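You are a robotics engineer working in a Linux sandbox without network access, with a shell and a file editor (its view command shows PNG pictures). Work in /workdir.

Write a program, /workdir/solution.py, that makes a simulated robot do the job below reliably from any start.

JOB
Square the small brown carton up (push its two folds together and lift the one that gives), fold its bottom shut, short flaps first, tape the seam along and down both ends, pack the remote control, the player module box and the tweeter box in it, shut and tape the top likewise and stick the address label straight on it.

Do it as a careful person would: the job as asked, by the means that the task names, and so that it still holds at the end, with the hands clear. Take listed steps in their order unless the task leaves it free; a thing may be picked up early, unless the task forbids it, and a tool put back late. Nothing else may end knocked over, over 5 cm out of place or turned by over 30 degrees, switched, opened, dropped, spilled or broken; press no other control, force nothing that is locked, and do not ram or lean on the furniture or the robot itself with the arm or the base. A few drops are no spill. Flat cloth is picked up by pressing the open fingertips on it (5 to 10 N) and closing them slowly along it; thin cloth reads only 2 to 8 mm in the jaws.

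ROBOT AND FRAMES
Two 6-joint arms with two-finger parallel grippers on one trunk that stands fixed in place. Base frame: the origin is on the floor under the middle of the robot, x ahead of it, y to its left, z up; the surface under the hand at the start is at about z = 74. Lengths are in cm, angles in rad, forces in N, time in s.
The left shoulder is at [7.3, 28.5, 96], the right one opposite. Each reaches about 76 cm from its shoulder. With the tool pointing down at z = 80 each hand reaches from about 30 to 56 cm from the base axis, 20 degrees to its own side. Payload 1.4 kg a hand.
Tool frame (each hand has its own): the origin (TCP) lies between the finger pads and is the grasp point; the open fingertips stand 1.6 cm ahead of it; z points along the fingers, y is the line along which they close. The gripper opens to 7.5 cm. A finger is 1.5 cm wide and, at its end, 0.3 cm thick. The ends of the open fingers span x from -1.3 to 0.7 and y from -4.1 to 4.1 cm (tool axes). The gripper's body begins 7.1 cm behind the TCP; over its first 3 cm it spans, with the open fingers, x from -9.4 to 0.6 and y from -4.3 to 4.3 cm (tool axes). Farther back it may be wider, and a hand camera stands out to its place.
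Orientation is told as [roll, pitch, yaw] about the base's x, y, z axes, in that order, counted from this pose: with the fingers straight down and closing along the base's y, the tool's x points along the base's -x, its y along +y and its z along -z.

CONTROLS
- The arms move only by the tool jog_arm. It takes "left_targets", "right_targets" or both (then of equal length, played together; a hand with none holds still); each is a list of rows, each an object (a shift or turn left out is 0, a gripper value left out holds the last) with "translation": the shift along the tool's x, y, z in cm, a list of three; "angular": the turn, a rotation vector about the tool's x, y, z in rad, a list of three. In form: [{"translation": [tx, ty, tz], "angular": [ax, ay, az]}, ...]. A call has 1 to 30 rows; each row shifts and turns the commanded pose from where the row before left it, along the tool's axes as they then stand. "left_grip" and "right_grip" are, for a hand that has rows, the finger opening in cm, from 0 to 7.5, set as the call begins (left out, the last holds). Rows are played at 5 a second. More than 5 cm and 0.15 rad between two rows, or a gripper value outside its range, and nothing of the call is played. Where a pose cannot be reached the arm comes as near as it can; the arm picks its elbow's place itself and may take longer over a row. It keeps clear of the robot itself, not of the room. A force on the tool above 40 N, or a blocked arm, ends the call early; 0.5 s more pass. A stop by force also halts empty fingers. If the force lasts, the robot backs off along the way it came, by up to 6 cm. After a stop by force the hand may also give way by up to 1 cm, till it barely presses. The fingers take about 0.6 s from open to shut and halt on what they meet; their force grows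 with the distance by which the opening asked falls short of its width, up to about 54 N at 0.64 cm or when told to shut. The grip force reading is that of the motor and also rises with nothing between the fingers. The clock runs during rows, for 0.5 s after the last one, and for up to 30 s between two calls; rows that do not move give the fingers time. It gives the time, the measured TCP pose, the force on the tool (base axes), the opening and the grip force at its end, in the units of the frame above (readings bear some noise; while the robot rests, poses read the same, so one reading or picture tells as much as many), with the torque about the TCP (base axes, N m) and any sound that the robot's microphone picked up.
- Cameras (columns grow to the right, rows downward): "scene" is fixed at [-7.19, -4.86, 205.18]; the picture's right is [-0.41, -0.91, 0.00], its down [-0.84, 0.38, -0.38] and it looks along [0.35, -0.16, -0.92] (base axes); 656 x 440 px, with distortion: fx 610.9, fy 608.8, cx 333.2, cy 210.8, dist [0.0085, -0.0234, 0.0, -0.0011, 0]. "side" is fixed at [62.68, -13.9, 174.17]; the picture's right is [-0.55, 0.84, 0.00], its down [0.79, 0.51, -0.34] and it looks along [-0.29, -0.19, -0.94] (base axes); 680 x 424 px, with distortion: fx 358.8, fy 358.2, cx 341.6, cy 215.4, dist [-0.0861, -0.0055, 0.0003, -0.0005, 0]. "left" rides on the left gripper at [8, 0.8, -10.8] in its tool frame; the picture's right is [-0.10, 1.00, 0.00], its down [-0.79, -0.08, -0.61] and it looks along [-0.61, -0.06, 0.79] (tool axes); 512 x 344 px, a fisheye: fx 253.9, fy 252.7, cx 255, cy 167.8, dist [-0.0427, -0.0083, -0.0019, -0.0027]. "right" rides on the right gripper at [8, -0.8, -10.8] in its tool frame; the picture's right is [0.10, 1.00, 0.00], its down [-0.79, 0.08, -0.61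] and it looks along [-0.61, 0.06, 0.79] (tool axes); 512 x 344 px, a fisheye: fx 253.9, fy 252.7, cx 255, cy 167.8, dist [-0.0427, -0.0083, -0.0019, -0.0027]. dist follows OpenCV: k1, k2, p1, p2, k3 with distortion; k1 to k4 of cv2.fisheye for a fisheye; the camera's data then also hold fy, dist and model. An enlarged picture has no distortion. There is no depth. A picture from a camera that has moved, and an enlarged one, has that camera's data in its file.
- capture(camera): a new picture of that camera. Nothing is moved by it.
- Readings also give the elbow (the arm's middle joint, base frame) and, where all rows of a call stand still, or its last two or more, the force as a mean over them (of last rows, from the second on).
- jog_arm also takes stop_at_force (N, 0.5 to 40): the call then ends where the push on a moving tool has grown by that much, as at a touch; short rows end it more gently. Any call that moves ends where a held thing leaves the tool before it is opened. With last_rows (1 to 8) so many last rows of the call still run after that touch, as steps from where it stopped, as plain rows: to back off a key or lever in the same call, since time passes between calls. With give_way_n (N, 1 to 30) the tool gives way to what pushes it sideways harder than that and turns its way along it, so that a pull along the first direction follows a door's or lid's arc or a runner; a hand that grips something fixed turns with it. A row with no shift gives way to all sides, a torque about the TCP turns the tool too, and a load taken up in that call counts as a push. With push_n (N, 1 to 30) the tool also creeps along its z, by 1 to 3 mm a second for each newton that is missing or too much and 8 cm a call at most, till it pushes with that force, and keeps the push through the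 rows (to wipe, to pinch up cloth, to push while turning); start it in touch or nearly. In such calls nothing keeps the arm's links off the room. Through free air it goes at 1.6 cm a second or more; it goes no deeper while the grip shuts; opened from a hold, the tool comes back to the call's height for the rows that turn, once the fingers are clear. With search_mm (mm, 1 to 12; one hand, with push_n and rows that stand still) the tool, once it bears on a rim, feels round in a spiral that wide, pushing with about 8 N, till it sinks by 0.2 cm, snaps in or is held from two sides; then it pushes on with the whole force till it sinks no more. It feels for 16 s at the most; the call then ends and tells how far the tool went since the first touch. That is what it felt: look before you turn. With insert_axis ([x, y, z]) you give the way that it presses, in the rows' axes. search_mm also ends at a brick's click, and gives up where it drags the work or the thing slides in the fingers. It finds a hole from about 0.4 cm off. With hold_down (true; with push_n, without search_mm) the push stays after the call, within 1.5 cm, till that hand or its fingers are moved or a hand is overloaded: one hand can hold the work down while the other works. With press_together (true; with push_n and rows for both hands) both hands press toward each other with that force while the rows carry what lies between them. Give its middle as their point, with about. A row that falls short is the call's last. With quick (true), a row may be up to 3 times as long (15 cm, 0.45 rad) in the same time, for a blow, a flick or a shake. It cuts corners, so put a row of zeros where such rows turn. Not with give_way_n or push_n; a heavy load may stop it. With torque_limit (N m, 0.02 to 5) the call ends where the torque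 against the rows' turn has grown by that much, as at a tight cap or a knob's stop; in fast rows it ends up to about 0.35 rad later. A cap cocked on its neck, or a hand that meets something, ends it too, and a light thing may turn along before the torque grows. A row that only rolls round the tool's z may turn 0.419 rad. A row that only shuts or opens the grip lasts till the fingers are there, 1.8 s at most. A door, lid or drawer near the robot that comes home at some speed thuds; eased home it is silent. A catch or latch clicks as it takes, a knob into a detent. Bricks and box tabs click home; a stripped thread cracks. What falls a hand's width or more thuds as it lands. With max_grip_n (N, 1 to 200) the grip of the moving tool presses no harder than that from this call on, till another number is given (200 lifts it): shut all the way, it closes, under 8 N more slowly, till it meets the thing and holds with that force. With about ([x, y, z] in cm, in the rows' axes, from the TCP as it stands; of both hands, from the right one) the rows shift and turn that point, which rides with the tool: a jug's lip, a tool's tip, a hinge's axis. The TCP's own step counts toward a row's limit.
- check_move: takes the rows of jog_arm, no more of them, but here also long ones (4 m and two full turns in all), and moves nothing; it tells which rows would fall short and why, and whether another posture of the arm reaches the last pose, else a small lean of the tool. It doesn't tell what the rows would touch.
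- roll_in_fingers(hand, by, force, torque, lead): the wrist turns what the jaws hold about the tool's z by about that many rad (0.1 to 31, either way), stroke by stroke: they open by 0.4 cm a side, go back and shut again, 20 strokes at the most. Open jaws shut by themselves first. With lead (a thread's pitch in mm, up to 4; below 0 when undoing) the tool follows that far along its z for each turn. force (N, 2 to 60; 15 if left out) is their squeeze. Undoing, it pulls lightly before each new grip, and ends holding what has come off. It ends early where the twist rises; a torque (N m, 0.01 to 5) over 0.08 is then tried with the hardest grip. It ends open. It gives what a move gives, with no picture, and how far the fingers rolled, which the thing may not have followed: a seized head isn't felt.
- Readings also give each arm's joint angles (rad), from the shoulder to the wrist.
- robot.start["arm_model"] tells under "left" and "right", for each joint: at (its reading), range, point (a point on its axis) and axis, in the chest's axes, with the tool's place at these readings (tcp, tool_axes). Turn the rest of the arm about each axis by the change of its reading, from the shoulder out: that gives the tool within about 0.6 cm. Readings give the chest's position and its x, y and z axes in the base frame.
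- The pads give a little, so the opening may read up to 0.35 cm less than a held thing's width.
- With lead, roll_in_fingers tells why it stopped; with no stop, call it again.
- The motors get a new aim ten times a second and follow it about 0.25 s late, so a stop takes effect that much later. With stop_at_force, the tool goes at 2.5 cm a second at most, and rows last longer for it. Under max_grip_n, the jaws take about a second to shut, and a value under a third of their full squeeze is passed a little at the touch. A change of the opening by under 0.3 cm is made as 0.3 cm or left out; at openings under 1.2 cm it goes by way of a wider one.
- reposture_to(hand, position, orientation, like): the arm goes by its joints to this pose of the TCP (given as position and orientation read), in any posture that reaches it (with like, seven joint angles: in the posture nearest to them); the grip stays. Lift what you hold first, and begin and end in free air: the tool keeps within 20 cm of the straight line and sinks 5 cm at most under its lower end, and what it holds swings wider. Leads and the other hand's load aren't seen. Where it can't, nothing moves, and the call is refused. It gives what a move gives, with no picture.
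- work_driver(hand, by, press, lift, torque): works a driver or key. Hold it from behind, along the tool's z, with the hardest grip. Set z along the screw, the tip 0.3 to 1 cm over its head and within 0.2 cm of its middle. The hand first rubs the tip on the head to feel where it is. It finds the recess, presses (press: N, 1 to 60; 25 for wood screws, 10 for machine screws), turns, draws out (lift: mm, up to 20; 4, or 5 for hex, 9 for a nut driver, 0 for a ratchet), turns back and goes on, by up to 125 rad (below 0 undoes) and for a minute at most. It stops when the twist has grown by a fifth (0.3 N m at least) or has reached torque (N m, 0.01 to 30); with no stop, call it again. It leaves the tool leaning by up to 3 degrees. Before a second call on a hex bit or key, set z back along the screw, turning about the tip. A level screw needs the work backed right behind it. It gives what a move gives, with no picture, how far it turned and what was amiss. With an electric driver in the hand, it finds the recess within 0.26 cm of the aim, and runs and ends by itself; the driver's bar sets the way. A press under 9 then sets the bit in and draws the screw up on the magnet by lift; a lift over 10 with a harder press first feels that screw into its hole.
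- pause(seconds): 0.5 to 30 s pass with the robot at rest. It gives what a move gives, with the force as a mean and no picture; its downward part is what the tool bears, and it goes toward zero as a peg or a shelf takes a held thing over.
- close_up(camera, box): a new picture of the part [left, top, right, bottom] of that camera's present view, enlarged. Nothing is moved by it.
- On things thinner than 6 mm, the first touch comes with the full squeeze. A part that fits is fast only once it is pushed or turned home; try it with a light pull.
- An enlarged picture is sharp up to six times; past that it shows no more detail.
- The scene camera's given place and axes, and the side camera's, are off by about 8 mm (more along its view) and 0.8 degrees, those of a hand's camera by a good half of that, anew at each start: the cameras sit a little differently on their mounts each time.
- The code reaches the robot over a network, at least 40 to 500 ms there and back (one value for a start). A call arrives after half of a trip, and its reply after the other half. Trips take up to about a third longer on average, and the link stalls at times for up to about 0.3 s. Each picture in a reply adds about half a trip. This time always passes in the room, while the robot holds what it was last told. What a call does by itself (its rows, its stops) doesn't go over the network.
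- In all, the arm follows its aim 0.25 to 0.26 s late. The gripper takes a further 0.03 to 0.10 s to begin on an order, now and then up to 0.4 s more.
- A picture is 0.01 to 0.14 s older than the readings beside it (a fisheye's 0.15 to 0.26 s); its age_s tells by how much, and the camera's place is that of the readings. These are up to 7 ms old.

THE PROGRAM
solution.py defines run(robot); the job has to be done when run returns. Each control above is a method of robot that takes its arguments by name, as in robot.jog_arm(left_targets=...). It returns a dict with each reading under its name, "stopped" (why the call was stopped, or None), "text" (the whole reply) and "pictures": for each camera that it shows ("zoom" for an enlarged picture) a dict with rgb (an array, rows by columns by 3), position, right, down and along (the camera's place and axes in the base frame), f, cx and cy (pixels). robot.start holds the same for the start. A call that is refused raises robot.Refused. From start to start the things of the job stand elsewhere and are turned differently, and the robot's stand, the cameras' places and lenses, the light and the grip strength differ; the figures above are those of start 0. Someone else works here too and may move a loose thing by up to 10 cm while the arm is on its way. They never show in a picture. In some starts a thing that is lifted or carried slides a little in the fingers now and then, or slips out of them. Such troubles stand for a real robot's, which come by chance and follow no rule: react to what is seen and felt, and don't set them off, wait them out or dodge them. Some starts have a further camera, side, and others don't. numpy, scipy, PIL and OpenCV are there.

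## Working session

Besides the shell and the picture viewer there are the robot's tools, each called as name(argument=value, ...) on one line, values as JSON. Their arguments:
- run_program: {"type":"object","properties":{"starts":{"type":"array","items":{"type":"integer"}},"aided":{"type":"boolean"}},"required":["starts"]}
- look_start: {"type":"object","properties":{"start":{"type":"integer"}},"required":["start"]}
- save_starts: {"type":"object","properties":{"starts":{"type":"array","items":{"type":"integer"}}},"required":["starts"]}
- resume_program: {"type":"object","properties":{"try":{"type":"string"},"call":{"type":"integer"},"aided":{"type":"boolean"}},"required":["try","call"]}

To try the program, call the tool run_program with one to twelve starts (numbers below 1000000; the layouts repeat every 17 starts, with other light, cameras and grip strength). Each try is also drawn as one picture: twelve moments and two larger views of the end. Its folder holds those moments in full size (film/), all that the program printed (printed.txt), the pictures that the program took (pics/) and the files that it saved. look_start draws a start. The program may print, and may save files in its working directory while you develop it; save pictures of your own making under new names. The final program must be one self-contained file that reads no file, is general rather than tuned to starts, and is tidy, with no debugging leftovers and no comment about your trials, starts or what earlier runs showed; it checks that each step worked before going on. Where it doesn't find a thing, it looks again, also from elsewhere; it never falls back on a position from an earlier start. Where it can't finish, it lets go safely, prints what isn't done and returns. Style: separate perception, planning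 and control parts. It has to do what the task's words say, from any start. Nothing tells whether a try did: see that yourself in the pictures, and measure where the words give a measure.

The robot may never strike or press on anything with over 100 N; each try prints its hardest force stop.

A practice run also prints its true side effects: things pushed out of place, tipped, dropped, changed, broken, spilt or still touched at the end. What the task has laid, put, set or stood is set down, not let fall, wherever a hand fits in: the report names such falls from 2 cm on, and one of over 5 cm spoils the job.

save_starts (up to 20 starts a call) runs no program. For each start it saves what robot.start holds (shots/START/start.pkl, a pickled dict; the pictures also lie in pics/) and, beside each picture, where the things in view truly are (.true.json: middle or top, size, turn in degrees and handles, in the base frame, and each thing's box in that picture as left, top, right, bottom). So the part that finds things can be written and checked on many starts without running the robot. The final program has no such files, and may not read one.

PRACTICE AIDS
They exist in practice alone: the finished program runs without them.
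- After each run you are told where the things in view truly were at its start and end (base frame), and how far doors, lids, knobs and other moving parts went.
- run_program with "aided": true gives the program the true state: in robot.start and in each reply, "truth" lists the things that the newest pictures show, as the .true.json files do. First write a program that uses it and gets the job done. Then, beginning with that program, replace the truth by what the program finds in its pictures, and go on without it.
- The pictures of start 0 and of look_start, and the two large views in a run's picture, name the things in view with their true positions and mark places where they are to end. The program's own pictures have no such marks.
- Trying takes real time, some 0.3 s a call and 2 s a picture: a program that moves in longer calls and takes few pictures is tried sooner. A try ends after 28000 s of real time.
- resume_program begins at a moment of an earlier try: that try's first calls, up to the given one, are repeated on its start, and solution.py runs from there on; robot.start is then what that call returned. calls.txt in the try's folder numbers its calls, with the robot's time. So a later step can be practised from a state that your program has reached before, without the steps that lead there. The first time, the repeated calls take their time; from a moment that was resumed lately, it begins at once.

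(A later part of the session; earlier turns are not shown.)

```bash
cd /workdir; cat src/a_geometry.py src/b_models.py
```

```text
"""Square up, fold, tape, pack and label the small brown carton with two arms.

Lengths are in cm, angles in rad, forces in N. A pose is a 4x4 matrix, and most
functions take whole stacks of them. The parts of the program are

    geometry and models   shapes and sizes of the robot and of the things
    perception            finds the things in pictures and calibrates the arms
    planning              chooses places, hand postures and ways between them
    control               drives the soft arms along planned ways
    the job               the steps in their order, each with its check
"""
import re
import time
from contextlib import suppress
from dataclasses import dataclass, field, replace
from functools import partial
from itertools import product

import cv2
import numpy as np
from scipy import ndimage
from scipy.linalg import block_diag
from scipy.sparse.csgraph import dijkstra
from scipy.spatial.transform import Rotation

# =============================================================================
# Geometry
# =============================================================================

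X, Y, Z = np.eye(3)
QUARTER = np.pi / 2


def vec(x=0., y=0., z=0.):
    return np.stack(np.broadcast_arrays(x, y, z), -1).astype(float)


def norm(v):
    return np.sqrt(np.einsum('...i,...i', v, v))


def unit(v):
    return v / (norm(v)[..., None] + 1e-12)


def wrap(angle, period=2 * np.pi):
    return (angle + period / 2) % period - period / 2


def at(point):
    """The unturned pose at a point."""
    point = np.asarray(point, float)
    pose = np.zeros(point.shape[:-1] + (4, 4)) + np.eye(4)
    pose[..., :3, 3] = point
    return pose


def shift(x=0., y=0., z=0.):
    return at(vec(x, y, z))


def turn(axis, angle):
    """A rotation about one unit axis."""
    x, y, z = axis
    cross = np.array([[0, -z, y, 0], [z, 0, -x, 0], [-y, x, 0, 0], [0, 0, 0, 0]])
    angle = np.asarray(angle, float)[..., None, None]
    return np.eye(4) + np.sin(angle) * cross + (1 - np.cos(angle)) * (cross @ cross)


def twist(six):
    """The pose for a shift followed by a rotation vector."""
    return at(six[:3]) @ turn(unit(six[3:]), norm(six[3:]))


def rotation_vector(pose):
    return Rotation.from_matrix(pose[..., :3, :3]).as_rotvec()


def origin(pose):
    return pose[..., :3, 3]


def heading(pose):
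    return np.arctan2(pose[..., 1, 0], pose[..., 0, 0])


def rotate(pose, vector):
    return np.einsum('...ij,...j->...i', pose[..., :3, :3], vector)


def apply(pose, point):
    return rotate(pose, point) + origin(pose)


def inverse(pose):
    result = at(-np.einsum('...ji,...j->...i', pose[..., :3, :3], origin(pose)))
    result[..., :3, :3] = np.swapaxes(pose[..., :3, :3], -1, -2)
    return result


def attitude(pose):
    """The rotation of a pose alone."""
    return at(-origin(pose)) @ pose


def blend(first, last, share):
    """Poses on the straight way between two."""
    share = np.asarray(share, float)
    spin = rotation_vector(inverse(first) @ last)
    return at(share[..., None] * (origin(last) - origin(first))) @ first @ turn(unit(spin), share * norm(spin))


def distance(first, last):
    """How far apart and how much turned two poses are."""
    step = inverse(first) @ last
    return norm(origin(step)), np.arccos(np.clip(np.einsum('...ii', step) / 2 - 1, -1, 1))


def grid(*ranges):
    """All combinations of the values, as one column for each range."""
    return [column.ravel() for column in np.meshgrid(*ranges, indexing='ij')]


def span(low, high, step):
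    return np.linspace(low, high, int(round(abs(high - low) / step)) + 1)


class Boxes:
    """A set of cuboids, given by the poses of their middles and their sizes."""

    def __init__(self, poses=(), sizes=()):
        self.poses = np.reshape(poses, (-1, 4, 4))
        self.sizes = np.reshape(sizes, (-1, 3)).astype(float)

    def __add__(self, other):
        return Boxes(np.concatenate([self.poses, other.poses]), np.concatenate([self.sizes, other.sizes]))

    def without(self, *numbers):
        return Boxes(np.delete(self.poses, numbers, 0), np.delete(self.sizes, numbers, 0))

    def rim_points(self):
        """Points along the upper and lower edges of the boxes."""
        steps = vec(*grid(span(-.5, .5, .25), span(-.5, .5, .5), [-.5, .5]))
        return apply(self.poses[:, None], self.sizes[:, None] * steps).reshape(-1, 3)

    def gap(self, points):
        """The distance of points from the nearest box, negative inside it."""
        flat = np.ascontiguousarray(np.reshape(points, (-1, 3)).T, np.float32)
        nearest = np.full(flat.shape[1], 99, np.float32)
        for back, size in zip(np.float32(inverse(self.poses)), np.float32(self.sizes)):
            beyond = np.abs(back[:3, :3] @ flat + back[:3, 3:]) - size[:, None] / 2
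            gap = np.sqrt((np.maximum(beyond, 0) ** 2).sum(0)) + np.minimum(beyond.max(0), 0)
            nearest = np.minimum(nearest, gap)
        return nearest.reshape(np.shape(points)[:-1])

    def hide(self, eye, points):
        """Which points lie behind a box, seen from the eye."""
        hidden = np.zeros(len(points), bool)
        for back, size in zip(inverse(self.poses), self.sizes):
            start = apply(back, eye)
            way = back[:3, :3] @ (points - eye).T + 1e-9
            near, far = (-size / 2 - start)[:, None] / way, (size / 2 - start)[:, None] / way
            enter, leave = np.minimum(near, far).max(0), np.maximum(near, far).min(0)
            hidden |= (enter < leave) & (enter < 1) & (leave > 0)
        return hidden


# =============================================================================
# Model of the robot
# =============================================================================

LEFT, RIGHT = HANDS = 'left', 'right'
SIDE = {LEFT: -1, RIGHT: 1}
OTHER = {LEFT: RIGHT, RIGHT: LEFT}
SHOULDER = {LEFT: vec(6, 30, 96), RIGHT: vec(6, -30, 96)}
TABLE_Z = 74.

# The joints: swing, shoulder, elbow, wrist pitch, wrist yaw, roll.
JOINT_LOW = np.array([-2.583, -1.536, .035, -1.536, -1.536, -2.059])
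JOINT_HIGH = np.array([2.583, 2.059, 3.054, 1.536, 1.536, 2.059])
CM_PER_RAD = 12.
JOINT_AXES = np.array([Z, Y, Y, Y, X, Z])
JOINT_STIFFNESS = np.array([8000., 8000, 8000, 1000, 1000, 1000])
# The links bend too, unseen by the motors, by this share of what the joints give.
FLEX = .18
HAND_WEIGHT, HAND_BALANCE = 6.5, vec(-3, 0, -9)
LINKS = at([[0, 0, 0], [2, 0, 0], [0, 0, 26.4], [-6, 0, 24.5], [0, 0, 7.4], [0, 0, 3.55], [4.4, 0, 13.08]])

WIDE_OPEN = 7.5
TIP = vec(-.3, 0, 1.6)
TIP_HALF = vec(.8, .3, 0)

# Balls (x, y, z, radius) that cover the arm, each in the frame of its link.
FINGER_BALLS = np.array([[-.3, .2, 1.1, .6], [-.8, .4, -.5, 1], [-.3, .6, -2.4, 1], [-2.6, .6, -2.3, 1.1],
                         [-.5, 1.2, -4.9, 1.3], [-3, 1.2, -4.7, 1.4], [-5.6, 1.2, -5.4, 1.4], [-8.1, 1.2, -6.3, 1.3]])
GRIPPER_BALLS = np.array([[x, y, -8, 1.7] for x in (-7.7, -4.4, -1) for y in (-2.9, 0, 2.9)]
                         + [[-4.4, 0, -11.8, 3.2], [-7.8, 0, -11, 1.9], [-4.4, 0, -16.6, 3.5],
                            [2, 0, -12.4, .9], [5, 0, -12.4, .9], [8.4, 0, -12, 1.9]])
LINK_BALLS = {3: np.array([[-7, y, z, 2.3] for y, z in ((0, 8.8), (-1.4, 7.4), (1.4, 7.4), (0, 5))] + [[-3.6, 0, 7.4, 3.2], [0, 0, 0, 5]]),
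              2: np.array([[-6, 0, z, 3.7] for z in (18, 13, 8, 3)] + [[-2, 0, 0, 6.5]]),
              1: np.array([[0, 0, z, 4.] for z in (19, 13, 7)])}
HAND_BALLS = 2 * len(FINGER_BALLS) + len(GRIPPER_BALLS) + len(LINK_BALLS[3])
UPPER_ARM = slice(HAND_BALLS + 5, HAND_BALLS + 8)

TRUNK = Boxes(at([[4.1, 0, 82.6], [-6, 0, 125], [6, 30, 93], [6, -30, 93], [4.2, 30, 87.5], [4.2, -30, 87.5]]),
              [[24.4, 86.8, 6.6], [9, 10, 80], [11.5, 11.5, 15], [11.5, 11.5, 15], [11.5, 18, 4], [11.5, 18, 4]])
TABLE = Boxes(shift(40, 0, TABLE_Z - 10), [300, 300, 20])


def bearing(hand, point):
    """The direction of a point from a shoulder."""
    return np.arctan2(*(point - SHOULDER[hand])[1::-1])


def link_poses(hand, joints):
    """The poses of the six links and of the tool."""
    poses = [at(SHOULDER[hand])]
    for index, axis in enumerate(JOINT_AXES):
        poses.append(poses[-1] @ LINKS[index] @ turn(axis, joints[..., index]))
    return poses[1:] + [poses[-1] @ LINKS[6]]


def tool_pose(hand, joints):
    return link_poses(hand, joints)[6]


def solve_joints(hand, pose):
    """The joint angles for a tool pose, and how far it is within the arm's span."""
    upper, fore, crook = 26.4, np.hypot(6, 24.5), np.arctan2(6, 24.5)
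    wrist = apply(pose, vec(-4.4, 0, -16.63)) - SHOULDER[hand]
    swing = np.arctan2(wrist[..., 1], wrist[..., 0])
    axes = turn(Z, -swing) @ pose
    pitch = wrap(np.arctan2(axes[..., 0, 2], axes[..., 2, 2]) - 2.35) + 2.35
    out = norm(wrist[..., :2]) - 2 - 7.4 * np.sin(pitch)
    rise = wrist[..., 2] - 7.4 * np.cos(pitch)
    length = np.hypot(out, rise)
    bend = np.arccos(np.clip((length ** 2 - upper ** 2 - fore ** 2) / (2 * upper * fore), -1, 1))
    shoulder = np.arctan2(out, rise) - np.arctan2(fore * np.sin(bend), upper + fore * np.cos(bend))
    joints = np.stack([swing, shoulder, bend + crook, pitch - shoulder - bend - crook,
                       -np.arcsin(np.clip(axes[..., 1, 2], -1, 1)), np.arctan2(axes[..., 1, 0], axes[..., 1, 1])], -1)
    return joints, np.minimum(upper + fore - length, norm(wrist[..., :2]) - 6)


def wrench_at(pose, point, force):
    """The force and the torque (N cm) about the TCP for a force at a point of the tool."""
    torque = np.cross(rotate(pose, point), force)
    return np.concatenate([np.broadcast_to(force, torque.shape), torque], -1)


def deflection(hand, joints, wrench):
    """How far the joints give when the tool exerts a wrench."""
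    poses = np.stack(link_poses(hand, joints), -3)
    force, torque = wrench[..., None, :3], wrench[..., None, 3:]
    moments = np.cross(origin(poses[..., 6:, :, :]) - origin(poses[..., :6, :, :]), force) + torque
    return (rotate(poses[..., :6, :, :], JOINT_AXES) * moments).sum(-1) / JOINT_STIFFNESS


def place_balls(pose, balls):
    centres = balls[..., :3] @ np.swapaxes(pose[..., :3, :3], -1, -2) + origin(pose)[..., None, :]
    return np.concatenate([centres, np.broadcast_to(balls[..., 3:], centres.shape[:-1] + (1,))], -1)


class Arm:
    """An arm as it truly is. Joint angles are those that its motors read.

    Its errors are six joint offsets, its sag, and the shift and tilt of its foot.
    """
    # The readings are zeroed so that, in this posture, the joint offsets do not displace the TCP.
    ZEROED = np.array([0, .3, 1.9, np.pi - 2.2, 0, 0])

    def __init__(self, hand, errors):
        self.hand, self.errors = hand, errors
        read, true = origin(tool_pose(hand, np.array([self.ZEROED, self.ZEROED + self._offsets(self.ZEROED)])))
        self.foot = at(read) @ twist(np.r_[errors[7:12], 0]) @ at(-true)

    def _offsets(self, joints):
        weight = wrench_at(tool_pose(self.hand, joints), HAND_BALANCE, -HAND_WEIGHT * Z)
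        return self.errors[:6] + (1 + self.errors[6]) * FLEX * deflection(self.hand, joints, weight)

    def pose(self, joints):
        return self.foot @ tool_pose(self.hand, joints + self._offsets(joints))

    def solve(self, pose):
        """The joint angles for a tool pose, and the least room to a limit (negative: out of reach)."""
        joints, room = solve_joints(self.hand, inverse(self.foot) @ pose)
        joints = joints - self._offsets(joints)
        return joints, np.minimum(room, CM_PER_RAD * np.minimum(joints - JOINT_LOW, JOINT_HIGH - joints).min(-1))

    def balls(self, joints, opening, load=None, lead=0.):
        """Balls that cover the arm, from the fingertips to the upper arm, and then those of its load.

        Each is given twice: where it is, and where the robot reckons it to be by a command that leads the joints.
        """
        finger = FINGER_BALLS + [0, opening / 2, 0, 0]
        fingers = np.stack([finger, finger * [1, -1, 1, 1]], 1).reshape(-1, 4)
        parts = [(6, fingers), (6, GRIPPER_BALLS), *LINK_BALLS.items()] + ([] if load is None else [(6, load)])
        true = [self.foot @ pose for pose in link_poses(self.hand, joints + self._offsets(joints))]
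        return np.concatenate([np.concatenate([place_balls(poses[link], balls) for link, balls in parts], -2)
                               for poses in (true, link_poses(self.hand, joints + lead))], -1)


def ball_gaps(some, others):
    """For each of some balls, the distance to the nearest of the others."""
    a, b = np.float32(some[..., :3] - vec(30, 0, 90)), np.float32(others[..., :3] - vec(30, 0, 90))
    square = (a * a).sum(-1)[..., None] + (b * b).sum(-1)[..., None, :] - 2 * a @ np.swapaxes(b, -1, -2)
    return (np.sqrt(np.abs(square)) - np.float32(others[..., None, :, 3])).min(-1) - some[..., 3]


def posture(yaw=0., tilt=0., lean=0.):
    """Fingers down with the gripper's body toward yaw, then tilted that way and leant to its left."""
    return turn(Z, yaw) @ turn(Y, -np.asarray(tilt)) @ turn(X, lean) @ turn(Y, np.pi)


def tip_at(point, postures, tool_point=TIP):
    """Tool poses that put a point of the tool on a point."""
    return at(point) @ postures @ at(-tool_point)


def touch(point, normal, postures, tool_point=TIP):
    """Tool poses in which a fingertip just touches a surface with this outward normal."""
    lead = np.abs(rotate(inverse(postures), normal)) @ TIP_HALF
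    return tip_at(point + lead[..., None] * normal, postures, tool_point)


# =============================================================================
# Models of the things
# =============================================================================

LENGTH, WIDTH, FLAP, CARD = 20., 14., 7., .36
LONG_HINGE, SHORT_HINGE = 4.82, 4.44
LID = LONG_HINGE + CARD / 2
NEAR, RIGHT_END, FAR, LEFT_END = range(4)
LONG_FLAPS, SHORT_FLAPS = (NEAR, FAR), (LEFT_END, RIGHT_END)
END = {LEFT: LEFT_END, RIGHT: RIGHT_END}
FLAT = .035
OPEN, SHUT, NEARLY_SHUT = (0.,) * 4, (QUARTER,) * 4, 1.3


@dataclass(frozen=True)
class Carton:
    """A tube of four walls with four flaps at either mouth.

    Its x runs to the right end wall. Upright, its first four flaps are the upper
    ones; lying, they are the near ones. A flap's angle is 0 in line with its wall.
    """
    x: float
    y: float
    yaw: float
    upright: bool = False
    shear: float = QUARTER
    flaps: tuple = (0.,) * 8

    @property
    def height(self):
        """The height of the tube's middle above the table."""
        if self.upright:
            return max(LID, LONG_HINGE + FLAP * np.cos(min(self.flaps[4::2])))
        return CARD + WIDTH / 2 * np.sin(self.shear)

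    @property
    def is_shut(self):
        """Whether the long flaps at its first mouth lie flat."""
        return min(self.flaps[NEAR], self.flaps[FAR]) > NEARLY_SHUT

    @property
    def foot(self):
        return shift(self.x, self.y, TABLE_Z) @ turn(Z, self.yaw)

    @property
    def middle(self):
        return self.foot @ shift(z=self.height)

    @property
    def top(self):
        return self.middle @ shift(z=LID)

    def walls(self):
        """The middles of the walls: x along the wall, y inward, z toward the first mouth."""
        along, across = X * LENGTH / 2, rotate(turn(Z, self.shear), X * WIDTH / 2)
        tube = self.middle @ turn(X, 0 if self.upright else QUARTER)
        return (tube @ at([-across, along, across, -along]) @ turn(Z, [0, self.shear, np.pi, np.pi + self.shear])
                @ shift(y=-CARD / 2))

    def hinges(self):
        """The middles of the eight hinges: y inward, z along the unfolded flap."""
        walls, up = self.walls(), shift(z=[LONG_HINGE, SHORT_HINGE] * 2)
        return np.concatenate([walls @ up, walls @ turn(Y, np.pi) @ up])

    def boxes(self):
        flaps = self.hinges() @ turn(X, -np.array(self.flaps)) @ shift(z=FLAP / 2)
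        return Boxes(np.concatenate([self.walls(), flaps]),
                     [[LENGTH, CARD, 2 * LONG_HINGE], [WIDTH, CARD, 2 * SHORT_HINGE]] * 2
                     + [[LENGTH - .3, CARD, FLAP], [WIDTH - .5, CARD, FLAP]] * 4)

    def placed(self, foot):
        return replace(self, x=foot[0, 3], y=foot[1, 3], yaw=heading(foot))

    def rolled(self):
        """The carton after a quarter turn that brings its near side up."""
        order = (6, 5, 4, 7, 2, 1, 0, 3) if self.upright else range(8)
        return replace(self, upright=not self.upright, flaps=tuple(self.flaps[index] for index in order))

    def folded(self, angles):
        """The same carton with some flaps at other angles."""
        return replace(self, flaps=tuple(angles.get(index, angle) for index, angle in enumerate(self.flaps)))


# The tape gun's x runs from its handle to its roller, its z out of the red hub.
GUN, GUN_LYING = 'tape gun', shift(z=2.9)
ROLLER, ROLLER_RADIUS = vec(14.15, -5.05), 1.2
HUB, HUB_RADIUS = vec(3.7, .82, 2.25), 3.55
HANDLE_Y, HANDLE_WIDTH = -1.95, 2.2
GUN_WEIGHT, GUN_BALANCE = 4.3, vec(1.5, -.3)
GUN_BALLS = np.array([[*ROLLER[:2], z, 1.3] for z in (-1.8, 0, 1.8)] + [[11, -2.8, 0, 2.]]
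                     + [[HUB[0] + 2.7 * np.cos(a), HUB[1] + 2.7 * np.sin(a), 0, 3.] for a in np.arange(8) * np.pi / 4]
                     + [[x, HANDLE_Y, 0, 1.7] for x in (-14, -11.5, -9, -6.5, -4)])
# How the gun can come to rest, as poses of its foot: hub up, on edge with the roller up or down, and hub down.
HUB_UP, ROLLER_UP, ROLLER_DOWN, HUB_DOWN = range(4)
RESTS = (shift(z=[2.9, 4.9, 4.7, 2.7]) @ turn(Y, [0, -.37, -.11, -.06]) @ turn(X, [0, -QUARTER, QUARTER, np.pi])
         @ inverse(GUN_LYING))


def rest_of(place):
    return np.argmax(RESTS[:, 2, :3] @ place[2, :3])


# The things to pack: their sizes, with the jaws closing along y, and their colours.
GOODS = {'remote control': (vec(12.5, 4.2, 1.9), 'grey'),
         'player module box': (vec(10.5, 4.2, 2.8), 'green'),
         'tweeter box': (vec(5.6, 5.2, 3.6), 'blue')}


def symmetries(name):
    """The turns after which a thing can be held just as well."""
    length, width, _ = GOODS[name][0]
    return np.arange(0, 4, 1 if length < width + 1 else 2) * QUARTER


# The label's x runs from its free end onto the feeder.
LABEL, LABEL_Z, LABEL_HOLD = vec(10, 6.2, .04), 7.5, 4.6
FEEDER, FEEDER_AHEAD = vec(11.8, 12, 7.45), 3.25

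# The leaflet leans back, toward its y, from its lower edge.
LEAFLET, LEAFLET_LEAN = vec(42, .4, 29), .43


def standing(foot, size):
    """A box that stands on a pose."""
    return Boxes(foot @ shift(z=size[2] / 2), size)


def on_table(x, y, yaw):
    return shift(x, y, TABLE_Z) @ turn(Z, yaw)


def planar(pose):
    return pose[0, 3], pose[1, 3], heading(pose)


def bulk(name, foot):
    """The room that a thing takes up on the table."""
    if name == 'leaflet':
        sides = foot @ shift(y=[0, 19.3]) @ turn(X, [-LEAFLET_LEAN, .27])
        return Boxes(sides @ shift(z=LEAFLET[2] / 2), [LEAFLET + 2] * 2)
    if name == 'label':
        return standing(foot @ shift(FEEDER_AHEAD), FEEDER) + standing(foot @ shift(z=LABEL_Z), LABEL)
    if name == GUN:
        return standing(foot @ shift(6.6), vec(17.5, 12.5, 5.8)) + standing(foot @ shift(-8, HANDLE_Y), vec(15, 2.4, 4.5))
    return standing(foot, GOODS[name][0])
```

```bash
cd /workdir; cat src/c4_eyes.py src/f_work.py src/g1_survey.py src/g2_things.py src/h_run.py
```

```text
# =============================================================================
# Perception: taking pictures, and what is known of the room
# =============================================================================

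GAZE = unit(vec(-.41, 0, .91))


class Eyes:
    def __init__(self, robot, arms, calibration):
        self.robot, self.arms, self.calibration = robot, arms, calibration
        self.first = {camera: self._picture(camera, data) for camera, data in robot.start['pictures'].items()}
        self.fixed = [camera for camera in self.first if camera not in HANDS]

    def take(self, *cameras):
        time.sleep(.25)
        return [self._picture(camera, self.robot.capture(camera=camera)['pictures'][camera]) for camera in cameras]

    def zoom(self, point, radius):
        """Enlarged pictures of what the fixed cameras see around a point."""
        pictures = []
        for camera in self.fixed:
            whole = self.first[camera]
            half = radius * whole.focal / norm(point - origin(whole.pose))
            box = np.clip(whole.project(point) + [-half, half], 0, whole.valid.shape[::-1]).astype(int)
            if np.min(box[1] - box[0]) >= 20:
                pictures.append(self._picture(camera, self.robot.close_up(camera=camera, box=box.ravel().tolist())['pictures']['zoom']))
        return pictures

    def watch(self, point, radius):
        """Pictures of a point from the hands' cameras that face it, and from the fixed ones."""
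        facing = [hand for hand in HANDS if unit(apply(inverse(self.arms.pose(hand)), point) - Calibration.LENS) @ GAZE > .55]
        return self.take(*facing) + self.zoom(point, radius)

    def _picture(self, camera, data):
        return Picture(camera, data, self.arms, self.calibration)


class World:
    """Where the things were last seen, and which of them are in a hand."""

    def __init__(self):
        self.table = self.depth = self.carton = None
        self.places, self.held, self.clutter = {}, set(), Boxes()

    def place(self, name):
        return self.carton.foot if name == 'carton' else self.places[name]

    def walls(self):
        return Boxes(self.table @ at([[-10, 0, 50], [0, self.depth + 10, 50]]), [[20, 400, 200], [400, 20, 200]])

    def inset(self, points):
        """How far points are from the table's edges, negative beyond them."""
        along, deep, _ = np.moveaxis(apply(inverse(self.table), points), -1, 0)
        return np.minimum(along, np.minimum(deep, self.depth - deep))

    def obstacles(self, *without):
        boxes = self.walls() + self.clutter
        if self.carton and 'carton' not in without:
            boxes += self.carton.boxes()
        for name, place in self.places.items():
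            if name not in without and name not in self.held:
                boxes += bulk(name, place)
        return boxes


# =============================================================================
# The job: seeing, planning and moving put together
# =============================================================================

class Work:
    def __init__(self, robot):
        self.calibration = Calibration()
        self.arms = Arms(robot, self.calibration)
        self.eyes = Eyes(robot, self.arms, self.calibration)
        self.world = World()
        self.spot = self.bed = self.gun_home = self.label_hold = None
        self.outcomes = []

    def choose(self, ways, *without):
        """The numbers of the best ways, and their room. A single hand also keeps clear of the other one."""
        others = None if len(ways) == 2 else self.arms.balls(OTHER[next(iter(ways))])
        return choose(self.calibration, ways, self.world.obstacles(*without), others)

    def room(self, ways, *without):
        return choose(self.calibration, ways, self.world.obstacles(*without))[1]

    def plan(self, ways):
        """The stages of the best ways to work on the carton."""
        return chosen(ways, self.choose(ways, 'carton')[0])

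    def approach(self, name, *plans, busy=False):
        """Take the hands to where the first good plan for a thing begins, and see that the thing is still there.

        Returns the plan's stages. A hand that has no part in it makes way, unless it is busy.
        """
        def made(plan):
            return plan(self.world.carton if name == 'carton' else self.world.places[name])

        for _ in range(3):
            rated = []
            for plan in plans:
                ways = made(plan)
                rated.append((*(self.choose(ways, name) if busy else choose(self.calibration, ways, self.world.obstacles(name))), plan))
                if rated[-1][1] > 1:
                    break
            numbers, room, plan = max(rated, key=lambda rating: rating[1])
            if room < -1.5:
                raise Trouble(f'the hands have no room at the {name}')
            ways, before = made(plan), self.world.place(name)
            self.go_to(ways, numbers, busy)
            self.look(name, stay=busy)
            apart, turned = distance(before, self.world.place(name))
            if apart < 2.5 and turned < .25:
                stages = chosen(made(plan), numbers)
                if apart + 10 * turned > .7:
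                    self.arms.move(stages['ready'])
                return stages
        raise Trouble(f'the {name} does not stay in its place')

    def go_to(self, ways, numbers, busy=False):
        """Take the hands to the first poses of these ways."""
        goals = {hand: ways[hand].poses[number, 0] for hand, number in numbers.items()}
        grips = {hand: ways[hand].opening for hand in ways if hand not in self.arms.loads}
        if len(ways) == 1 and not busy:
            (hand, number), = numbers.items()
            arm = self.calibration.arm(hand)
            joints, swept = arm.solve(ways[hand].poses[number])[0], np.tile(np.pad(ways[hand].swept[::7], [(0, 0), (0, 1)]), 2)
            for coming in (joints[:1], np.linspace(self.arms.joints(hand), joints[0], 6)):
                needed = np.vstack([*arm.balls(np.vstack([coming, joints]), WIDE_OPEN), swept])
                if ball_gaps(self.arms.balls(OTHER[hand]), needed).min() < 6 + len(coming):
                    goals[OTHER[hand]] = self.view(OTHER[hand], origin(goals[hand]), 38, others=needed + [0, 0, 0, 4 + len(coming)] * 2)
                if self.routes(goals, grips):
                    break
        self.travel(goals, grips)

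    def play(self, stages, **paces):
        for name, pace in paces.items():
            self.arms.move(stages[name], pace)

    def release(self, hand, place, opening):
        """Open the jaws, and note where their load is left."""
        name = self.arms.loads.pop(hand).name
        self.world.held.discard(name)
        self.world.places[name] = place
        self.arms.aims[hand] = Aim(self.arms.aims[hand].pose)
        self.arms.grip({hand: opening})

    def regard(self, hand):
        """See how its load now lies in a hand."""
        load = self.arms.loads[hand]
        load.pose = fit_held(load.name, load.pose, *self.eyes.take(hand), self.calibration)
        return load

    def routes(self, goals, grips):
        """Clear routes of the hands to poses: one move for both if they can go together, else one for each, or none."""
        arms, obstacles = self.arms, self.world.obstacles()
        openings = {hand: max(arms.opening(hand), grips.get(hand, 0)) for hand in HANDS}

        def balls(hand, joints):
            return self.calibration.arm(hand).balls(joints, openings[hand], arms.load_balls(hand))

        def routed(hand, others):
            arm = self.calibration.arm(hand)
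            goal = np.clip(arm.solve(goals[hand])[0], JOINT_LOW, JOINT_HIGH)
            return route(arm, arms.joints(hand), goal, openings[hand], arms.load_balls(hand), obstacles, balls(OTHER[hand], others))

        for first in goals:
            second = OTHER[first]
            routes = {first: routed(first, arms.joints(second))}
            if routes[first] is not None and second in goals:
                routes[second] = routed(second, routes[first][-1])
            if any(way is None for way in routes.values()):
                continue
            if second in goals:
                together = in_step(routes)
                gaps = ball_gaps(*(balls(hand, np.linspace(way[:-1], way[1:], 20)) for hand, way in together.items())).min(-1)
                if gaps.min() > min(3, gaps[0, 0] - .3, gaps[-1, -1] - .3):
                    return [{hand: way[1:] for hand, way in together.items()}]
                if ball_gaps(balls(first, routes[first][-1]), balls(second, routes[second][0])).min() < min(2, gaps[-1, -1] - .3):
                    continue
            return [{hand: way[1:]} for hand, way in routes.items()]
        return []

    def travel(self, goals, grips=None):
        """Take the hands through free air to poses."""
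        grips = grips or {}
        moves = self.routes(goals, grips)
        if not moves:
            raise Trouble('there is no clear way for the hands')
        for ways in moves:
            self.arms.follow(ways, .55 if self.arms.loads.keys() & ways else 1., {hand: grips[hand] for hand in grips.keys() & ways})

    def view(self, hand, target, far, liking=lambda joints: 0, others=None):
        """A pose from which the hand's camera sees a point, clear of other balls or else of the other arm."""
        poses = viewing(target, far * np.array([.9, 1.05, 1.2, 1.5, 2]), span(.6, 1.5, .15),
                        bearing(hand, target) + span(-1.4, 1.4, .35), span(-1, 1, .5))
        joints = self.calibration.arm(hand).solve(poses)[0]
        eyes, screens = apply(poses, Calibration.LENS), self.world.obstacles('carton') + TRUNK
        hidden = np.mean([screens.hide(target + vec(aside, 0, 8), eyes) for aside in (-5, 0, 5)], 0)
        remote = np.maximum(norm(eyes - target) / far - 1.2, 0)
        ways = Ways(WIDE_OPEN, liking(joints) - stride(joints, self.arms.joints(hand)) / 80 - 6 * hidden - 12 * remote,
                    load=self.arms.load_balls(hand), slack=np.full(HAND_BALLS, -2.), look=[poses])
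        others = self.arms.balls(OTHER[hand]) if others is None else others
        return poses[choose(self.calibration, {hand: ways}, self.world.obstacles(), others)[0][hand]]

    def look_around(self, targets=None, far=38):
        """Pictures from all cameras, with those of the hands on a point each, by default on either side of the table."""
        targets = targets or {LEFT: apply(self.world.table, vec(20, 22)), RIGHT: apply(self.world.table, vec(88, 22))}
        left, arm = self.view(LEFT, targets[LEFT], far, others=np.array([[30, -50, 105, 22.] * 2])), self.calibration.arm(LEFT)
        right = self.view(RIGHT, targets[RIGHT], far, others=arm.balls(arm.solve(left)[0], WIDE_OPEN))
        self.travel({LEFT: left, RIGHT: right})
        return self.eyes.take(*HANDS, *self.eyes.fixed)

    def peer(self, target, direction):
        """Pictures of a point, with the right hand's camera in this direction from it."""
        def liking(joints):
            return 15 * unit(apply(tool_pose(RIGHT, joints), Calibration.LENS) - target) @ unit(direction)

        self.travel({RIGHT: self.view(RIGHT, target, 30, liking)})
        return self.eyes.watch(target, 25)

    def watch(self, name):
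        middle = origin(self.world.carton.middle if name == 'carton' else self.world.places[name])
        return self.eyes.watch(middle, 25 if name == 'carton' else 20)

    def sight(self, name, pictures, first=False):
        """Find a thing in pictures: where it was or, failing that, anywhere on the table."""
        return any(recognise(self.world, name, pictures, self.calibration, anywhere) for anywhere in (False, True)[first:])

    def glance(self, name):
        return self.sight(name, self.watch(name))

    def look(self, name, stay=False):
        """See where a thing is now. Unless the hands have to stay, they look from elsewhere if need be."""
        if not self.glance(name) and not stay:
            self.seek(name, self.eyes.take(*self.eyes.fixed))

    def seek(self, name, pictures, first=False):
        """Find a thing in these pictures or in further ones from other places."""
        if self.sight(name, pictures, first):
            return
        tries = [] if first else [dict.fromkeys(HANDS, origin(self.world.place(name)))]
        tries += [{hand: apply(self.world.table, vec(52 + SIDE[hand] * aside, deep)) for hand in HANDS}
                  for aside, deep in ((25, 30), (10, 18), (40, 12))]
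        if not any(self.sight(name, self.look_around(targets, 32), first) for targets in tries):
            raise Trouble(f'the {name} is nowhere to be seen')

    def foresee(self, *outcomes):
        """Note the states in which the next moves may leave the carton, the intended one first."""
        self.outcomes = outcomes

    def judge(self):
        """See which of the foreseen states the carton is in, and return the pictures that show it."""
        world, outcomes = self.world, self.outcomes or [self.world.carton]
        world.carton, target = outcomes[0], origin(outcomes[0].middle)
        pictures = self.eyes.watch(target, 25)
        for attempt in range(3):
            if attempt == 2:
                pictures = self.look_around(dict.fromkeys(HANDS, target))
            carton, estimate = find_carton(world, outcomes, pictures, self.calibration, anywhere=attempt > 0)
            if estimate.support > .45 - .05 * attempt:
                world.carton, self.calibration.errors, self.outcomes = carton, estimate.errors, []
                return pictures
        raise Trouble('the carton is not as expected')

    def expect(self, angles):
        """See where the carton is, now that these flaps are folded, and return the pictures that show it."""
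        world = self.world
        world.carton, pictures = world.carton.folded(angles), self.watch('carton')
        if not recognise(world, 'carton', pictures, self.calibration):
            raise Trouble('the carton is not as expected')
        return pictures

    def check_flaps(self, angles):
        """See that the carton is in its place, with these flaps folded about so far."""
        world, pictures = self.world, self.expect(angles)
        seen = read_flaps(world, pictures)
        if any(seen.flaps[flap] < min(angle, QUARTER) - .3 for flap, angle in angles.items()):
            world.carton = seen
            raise Trouble('a flap does not fold')


# =============================================================================
# The job: finding the things and calibrating the arms
# =============================================================================

def survey(work):
    world, eyes, arms, calibration = work.world, work.eyes, work.arms, work.calibration
    find_table(world, list(eyes.first.values()))
    world.carton = Carton(0, 0, 0, shear=FLAT).placed(world.table @ shift(52, 20))
    work.seek('carton', list(eyes.first.values()), first=True)
    target, pictures = origin(world.carton.foot), []
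    for hand in HANDS * 5:
        earlier = np.array([picture.joints[hand] for picture in pictures] + [arms.joints(hand)])

        def novelty(joints):
            return 2 * np.minimum(norm((joints[:, None] - earlier) * [1, 1, 1, 1.5, 1.5, .7]).min(1), 1.5)

        work.travel({hand: work.view(hand, target, 32, novelty)}, {hand: WIDE_OPEN})
        pictures += eyes.take(hand)
    around = work.look_around()
    for hand in HANDS:
        find_mount(calibration, [picture for picture in pictures + around if picture.camera == hand])
    if not calibrate(world, calibration, eyes.zoom(target, 26) + pictures):
        raise Trouble('the views of the carton do not agree')
    pictures = around + pictures[-4:]
    for picture in pictures:
        picture.place(calibration)
    find_table(world, pictures + list(eyes.first.values()))
    if 'leaflet' in world.places:
        recognise(world, 'leaflet', around, calibration)
    for name in (GUN, 'label', *BERTHS):
        work.seek(name, pictures, first=True)
    world.clutter, work.gun_home = find_clutter(world, pictures), world.places[GUN]


# =============================================================================
# The job: taking things and putting them down
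# =============================================================================

GOODS_GRIP, GUN_GRIP, LABEL_GRIP = 12, 200, 15


def load_of(name, foot, opening):
    """A thing as a load in jaws so far open. A box that has tumbled may be held by other faces than usual."""
    if name == GUN:
        return Load(name, foot, HANDLE_WIDTH, place_balls(GUN_LYING, GUN_BALLS), GUN_WEIGHT, apply(GUN_LYING, GUN_BALANCE))
    length, _, height = size = GOODS[name][0]
    width = size[np.argmin(abs(size - opening))]
    return Load(name, foot, width, np.array([[x, 0, height / 2, 2.4] for x in (2 - length / 2, 0, length / 2 - 2)]), .8)


def pick_up(work, hand, name, plan, busy=False):
    """Take a thing by a plan, whose stages are returned. If it slides in the fingers, it is taken anew."""
    arms, places = work.arms, work.world.places
    for _ in range(4):
        stages = work.approach(name, plan, busy=busy)
        expected, opening = places[name], arms.opening(hand)
        work.play(stages, lower=.5)
        work.glance(name)
        if distance(expected, places[name])[0] < 1.3 and arms.miss(hand)[2] < .8:
            held = inverse(arms.aims[hand].pose) @ expected
            arms.loads[hand] = load_of(name, held, arms.shut(GUN_GRIP if name == GUN else GOODS_GRIP, hand))
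            if arms.holds(hand):
                work.world.held.add(name)
                work.play(stages, lift=.4)
                if not has_slid(work.regard(hand), held):
                    return stages
                put_down(work, hand, expected, busy)
                continue
            work.release(hand, places[name], opening)
        work.play(stages, ready=1)
        work.look(name, stay=busy)
    raise Trouble(f'the {name} cannot be picked up')


def has_slid(load, before):
    apart, turned = distance(inverse(before), inverse(load.pose))
    return max(apart, 8 * turned) > (1.3 if load.name == GUN else 2.4)


def put_down(work, hand, place, busy=False):
    work.go_to(laying(hand, work.regard(hand), place), {hand: 0}, busy)
    stages = chosen(laying(hand, work.regard(hand), place), {hand: 0})
    work.play(stages, set_down=.4)
    work.release(hand, place, work.arms.opening(hand) + 2.4)
    work.play(stages, leave=.7)


def set_aside(work, name, zone=Boxes(), taker=None):
    hand, goal = siding(work.calibration, work.world, name, zone, taker)
    stages = pick_up(work, hand, name, lambda place: carrying(hand, name, place, goal))
    landing = stages['set_down'][hand][-1].pose @ work.arms.loads[hand].pose
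    put_down(work, hand, goal @ turn(Z, np.pi * (distance(landing, goal)[1] > QUARTER)))


def let_go(work):
    """Draw the hands back from whatever they touch, and put back what they still hold. A label has to stay in the hand."""
    arms = work.arms
    for hand in HANDS:
        pose = arms.pose(hand)
        if hand in arms.loads and not arms.holds(hand):
            work.release(hand, on_table(*planar(pose @ arms.loads[hand].pose)), 2.5)
        arms.move({hand: [pose]}, .5)
        if hand not in arms.loads and .1 < arms.opening(hand) < 1:
            arms.grip({hand: 2.5})
    for hand in HANDS:
        work.play(work.plan(backing_off(hand, arms.pose(hand), arms.opening(hand))), leave=.5)
        arms.trim(hand)
    for hand, load in list(arms.loads.items()):
        if load.name != 'label':
            put_down(work, hand, work.world.places[load.name])


# =============================================================================
# The job: its steps in their order
# =============================================================================

def return_gun(work):
    work.look(GUN)
    shift_gun(work, work.gun_home)


def stand_clear(work):
    work.look_around(dict.fromkeys(HANDS, origin(work.world.carton.top)))


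STEPS = (('find the things', survey),
         ('make room', make_room),
         ('square the carton up', square_up),
         ('stand it bottom up', stand_up),
         ('shut the bottom and tape it from one end', seal),
         ('turn it end for end', turn_about),
         ('tape the bottom from the other end', seal),
         ('stand it on its bottom', stand_up),
         *((f'pack the {name}', partial(pack, name=name)) for name in BERTHS),
         ('shut the top and tape it from one end', seal),
         ('turn it end for end', turn_about),
         ('tape the top from the other end', seal),
         ('put the tape gun back', return_gun),
         ('stick the label on', stick_label),
         ('take the hands clear', stand_clear))
ATTEMPTS = 7


def persist(work, step):
    """Do a step; after trouble, let go and take it up again. Returns the last trouble if it cannot be done."""
    for _ in range(ATTEMPTS):
        try:
            if work.outcomes:
                work.judge()
            step(work)
            return None
        except Trouble as trouble:
            last = trouble
        for _ in range(3):
            with suppress(Trouble):
                let_go(work)
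                break
    return last


def run(robot):
    work = Work(robot)
    for number, (_, step) in enumerate(STEPS):
        if trouble := persist(work, step):
            print(f'Stopped because {trouble}. Not done: ' + '; '.join(what for what, _ in STEPS[number:]) + '.')
            return
```

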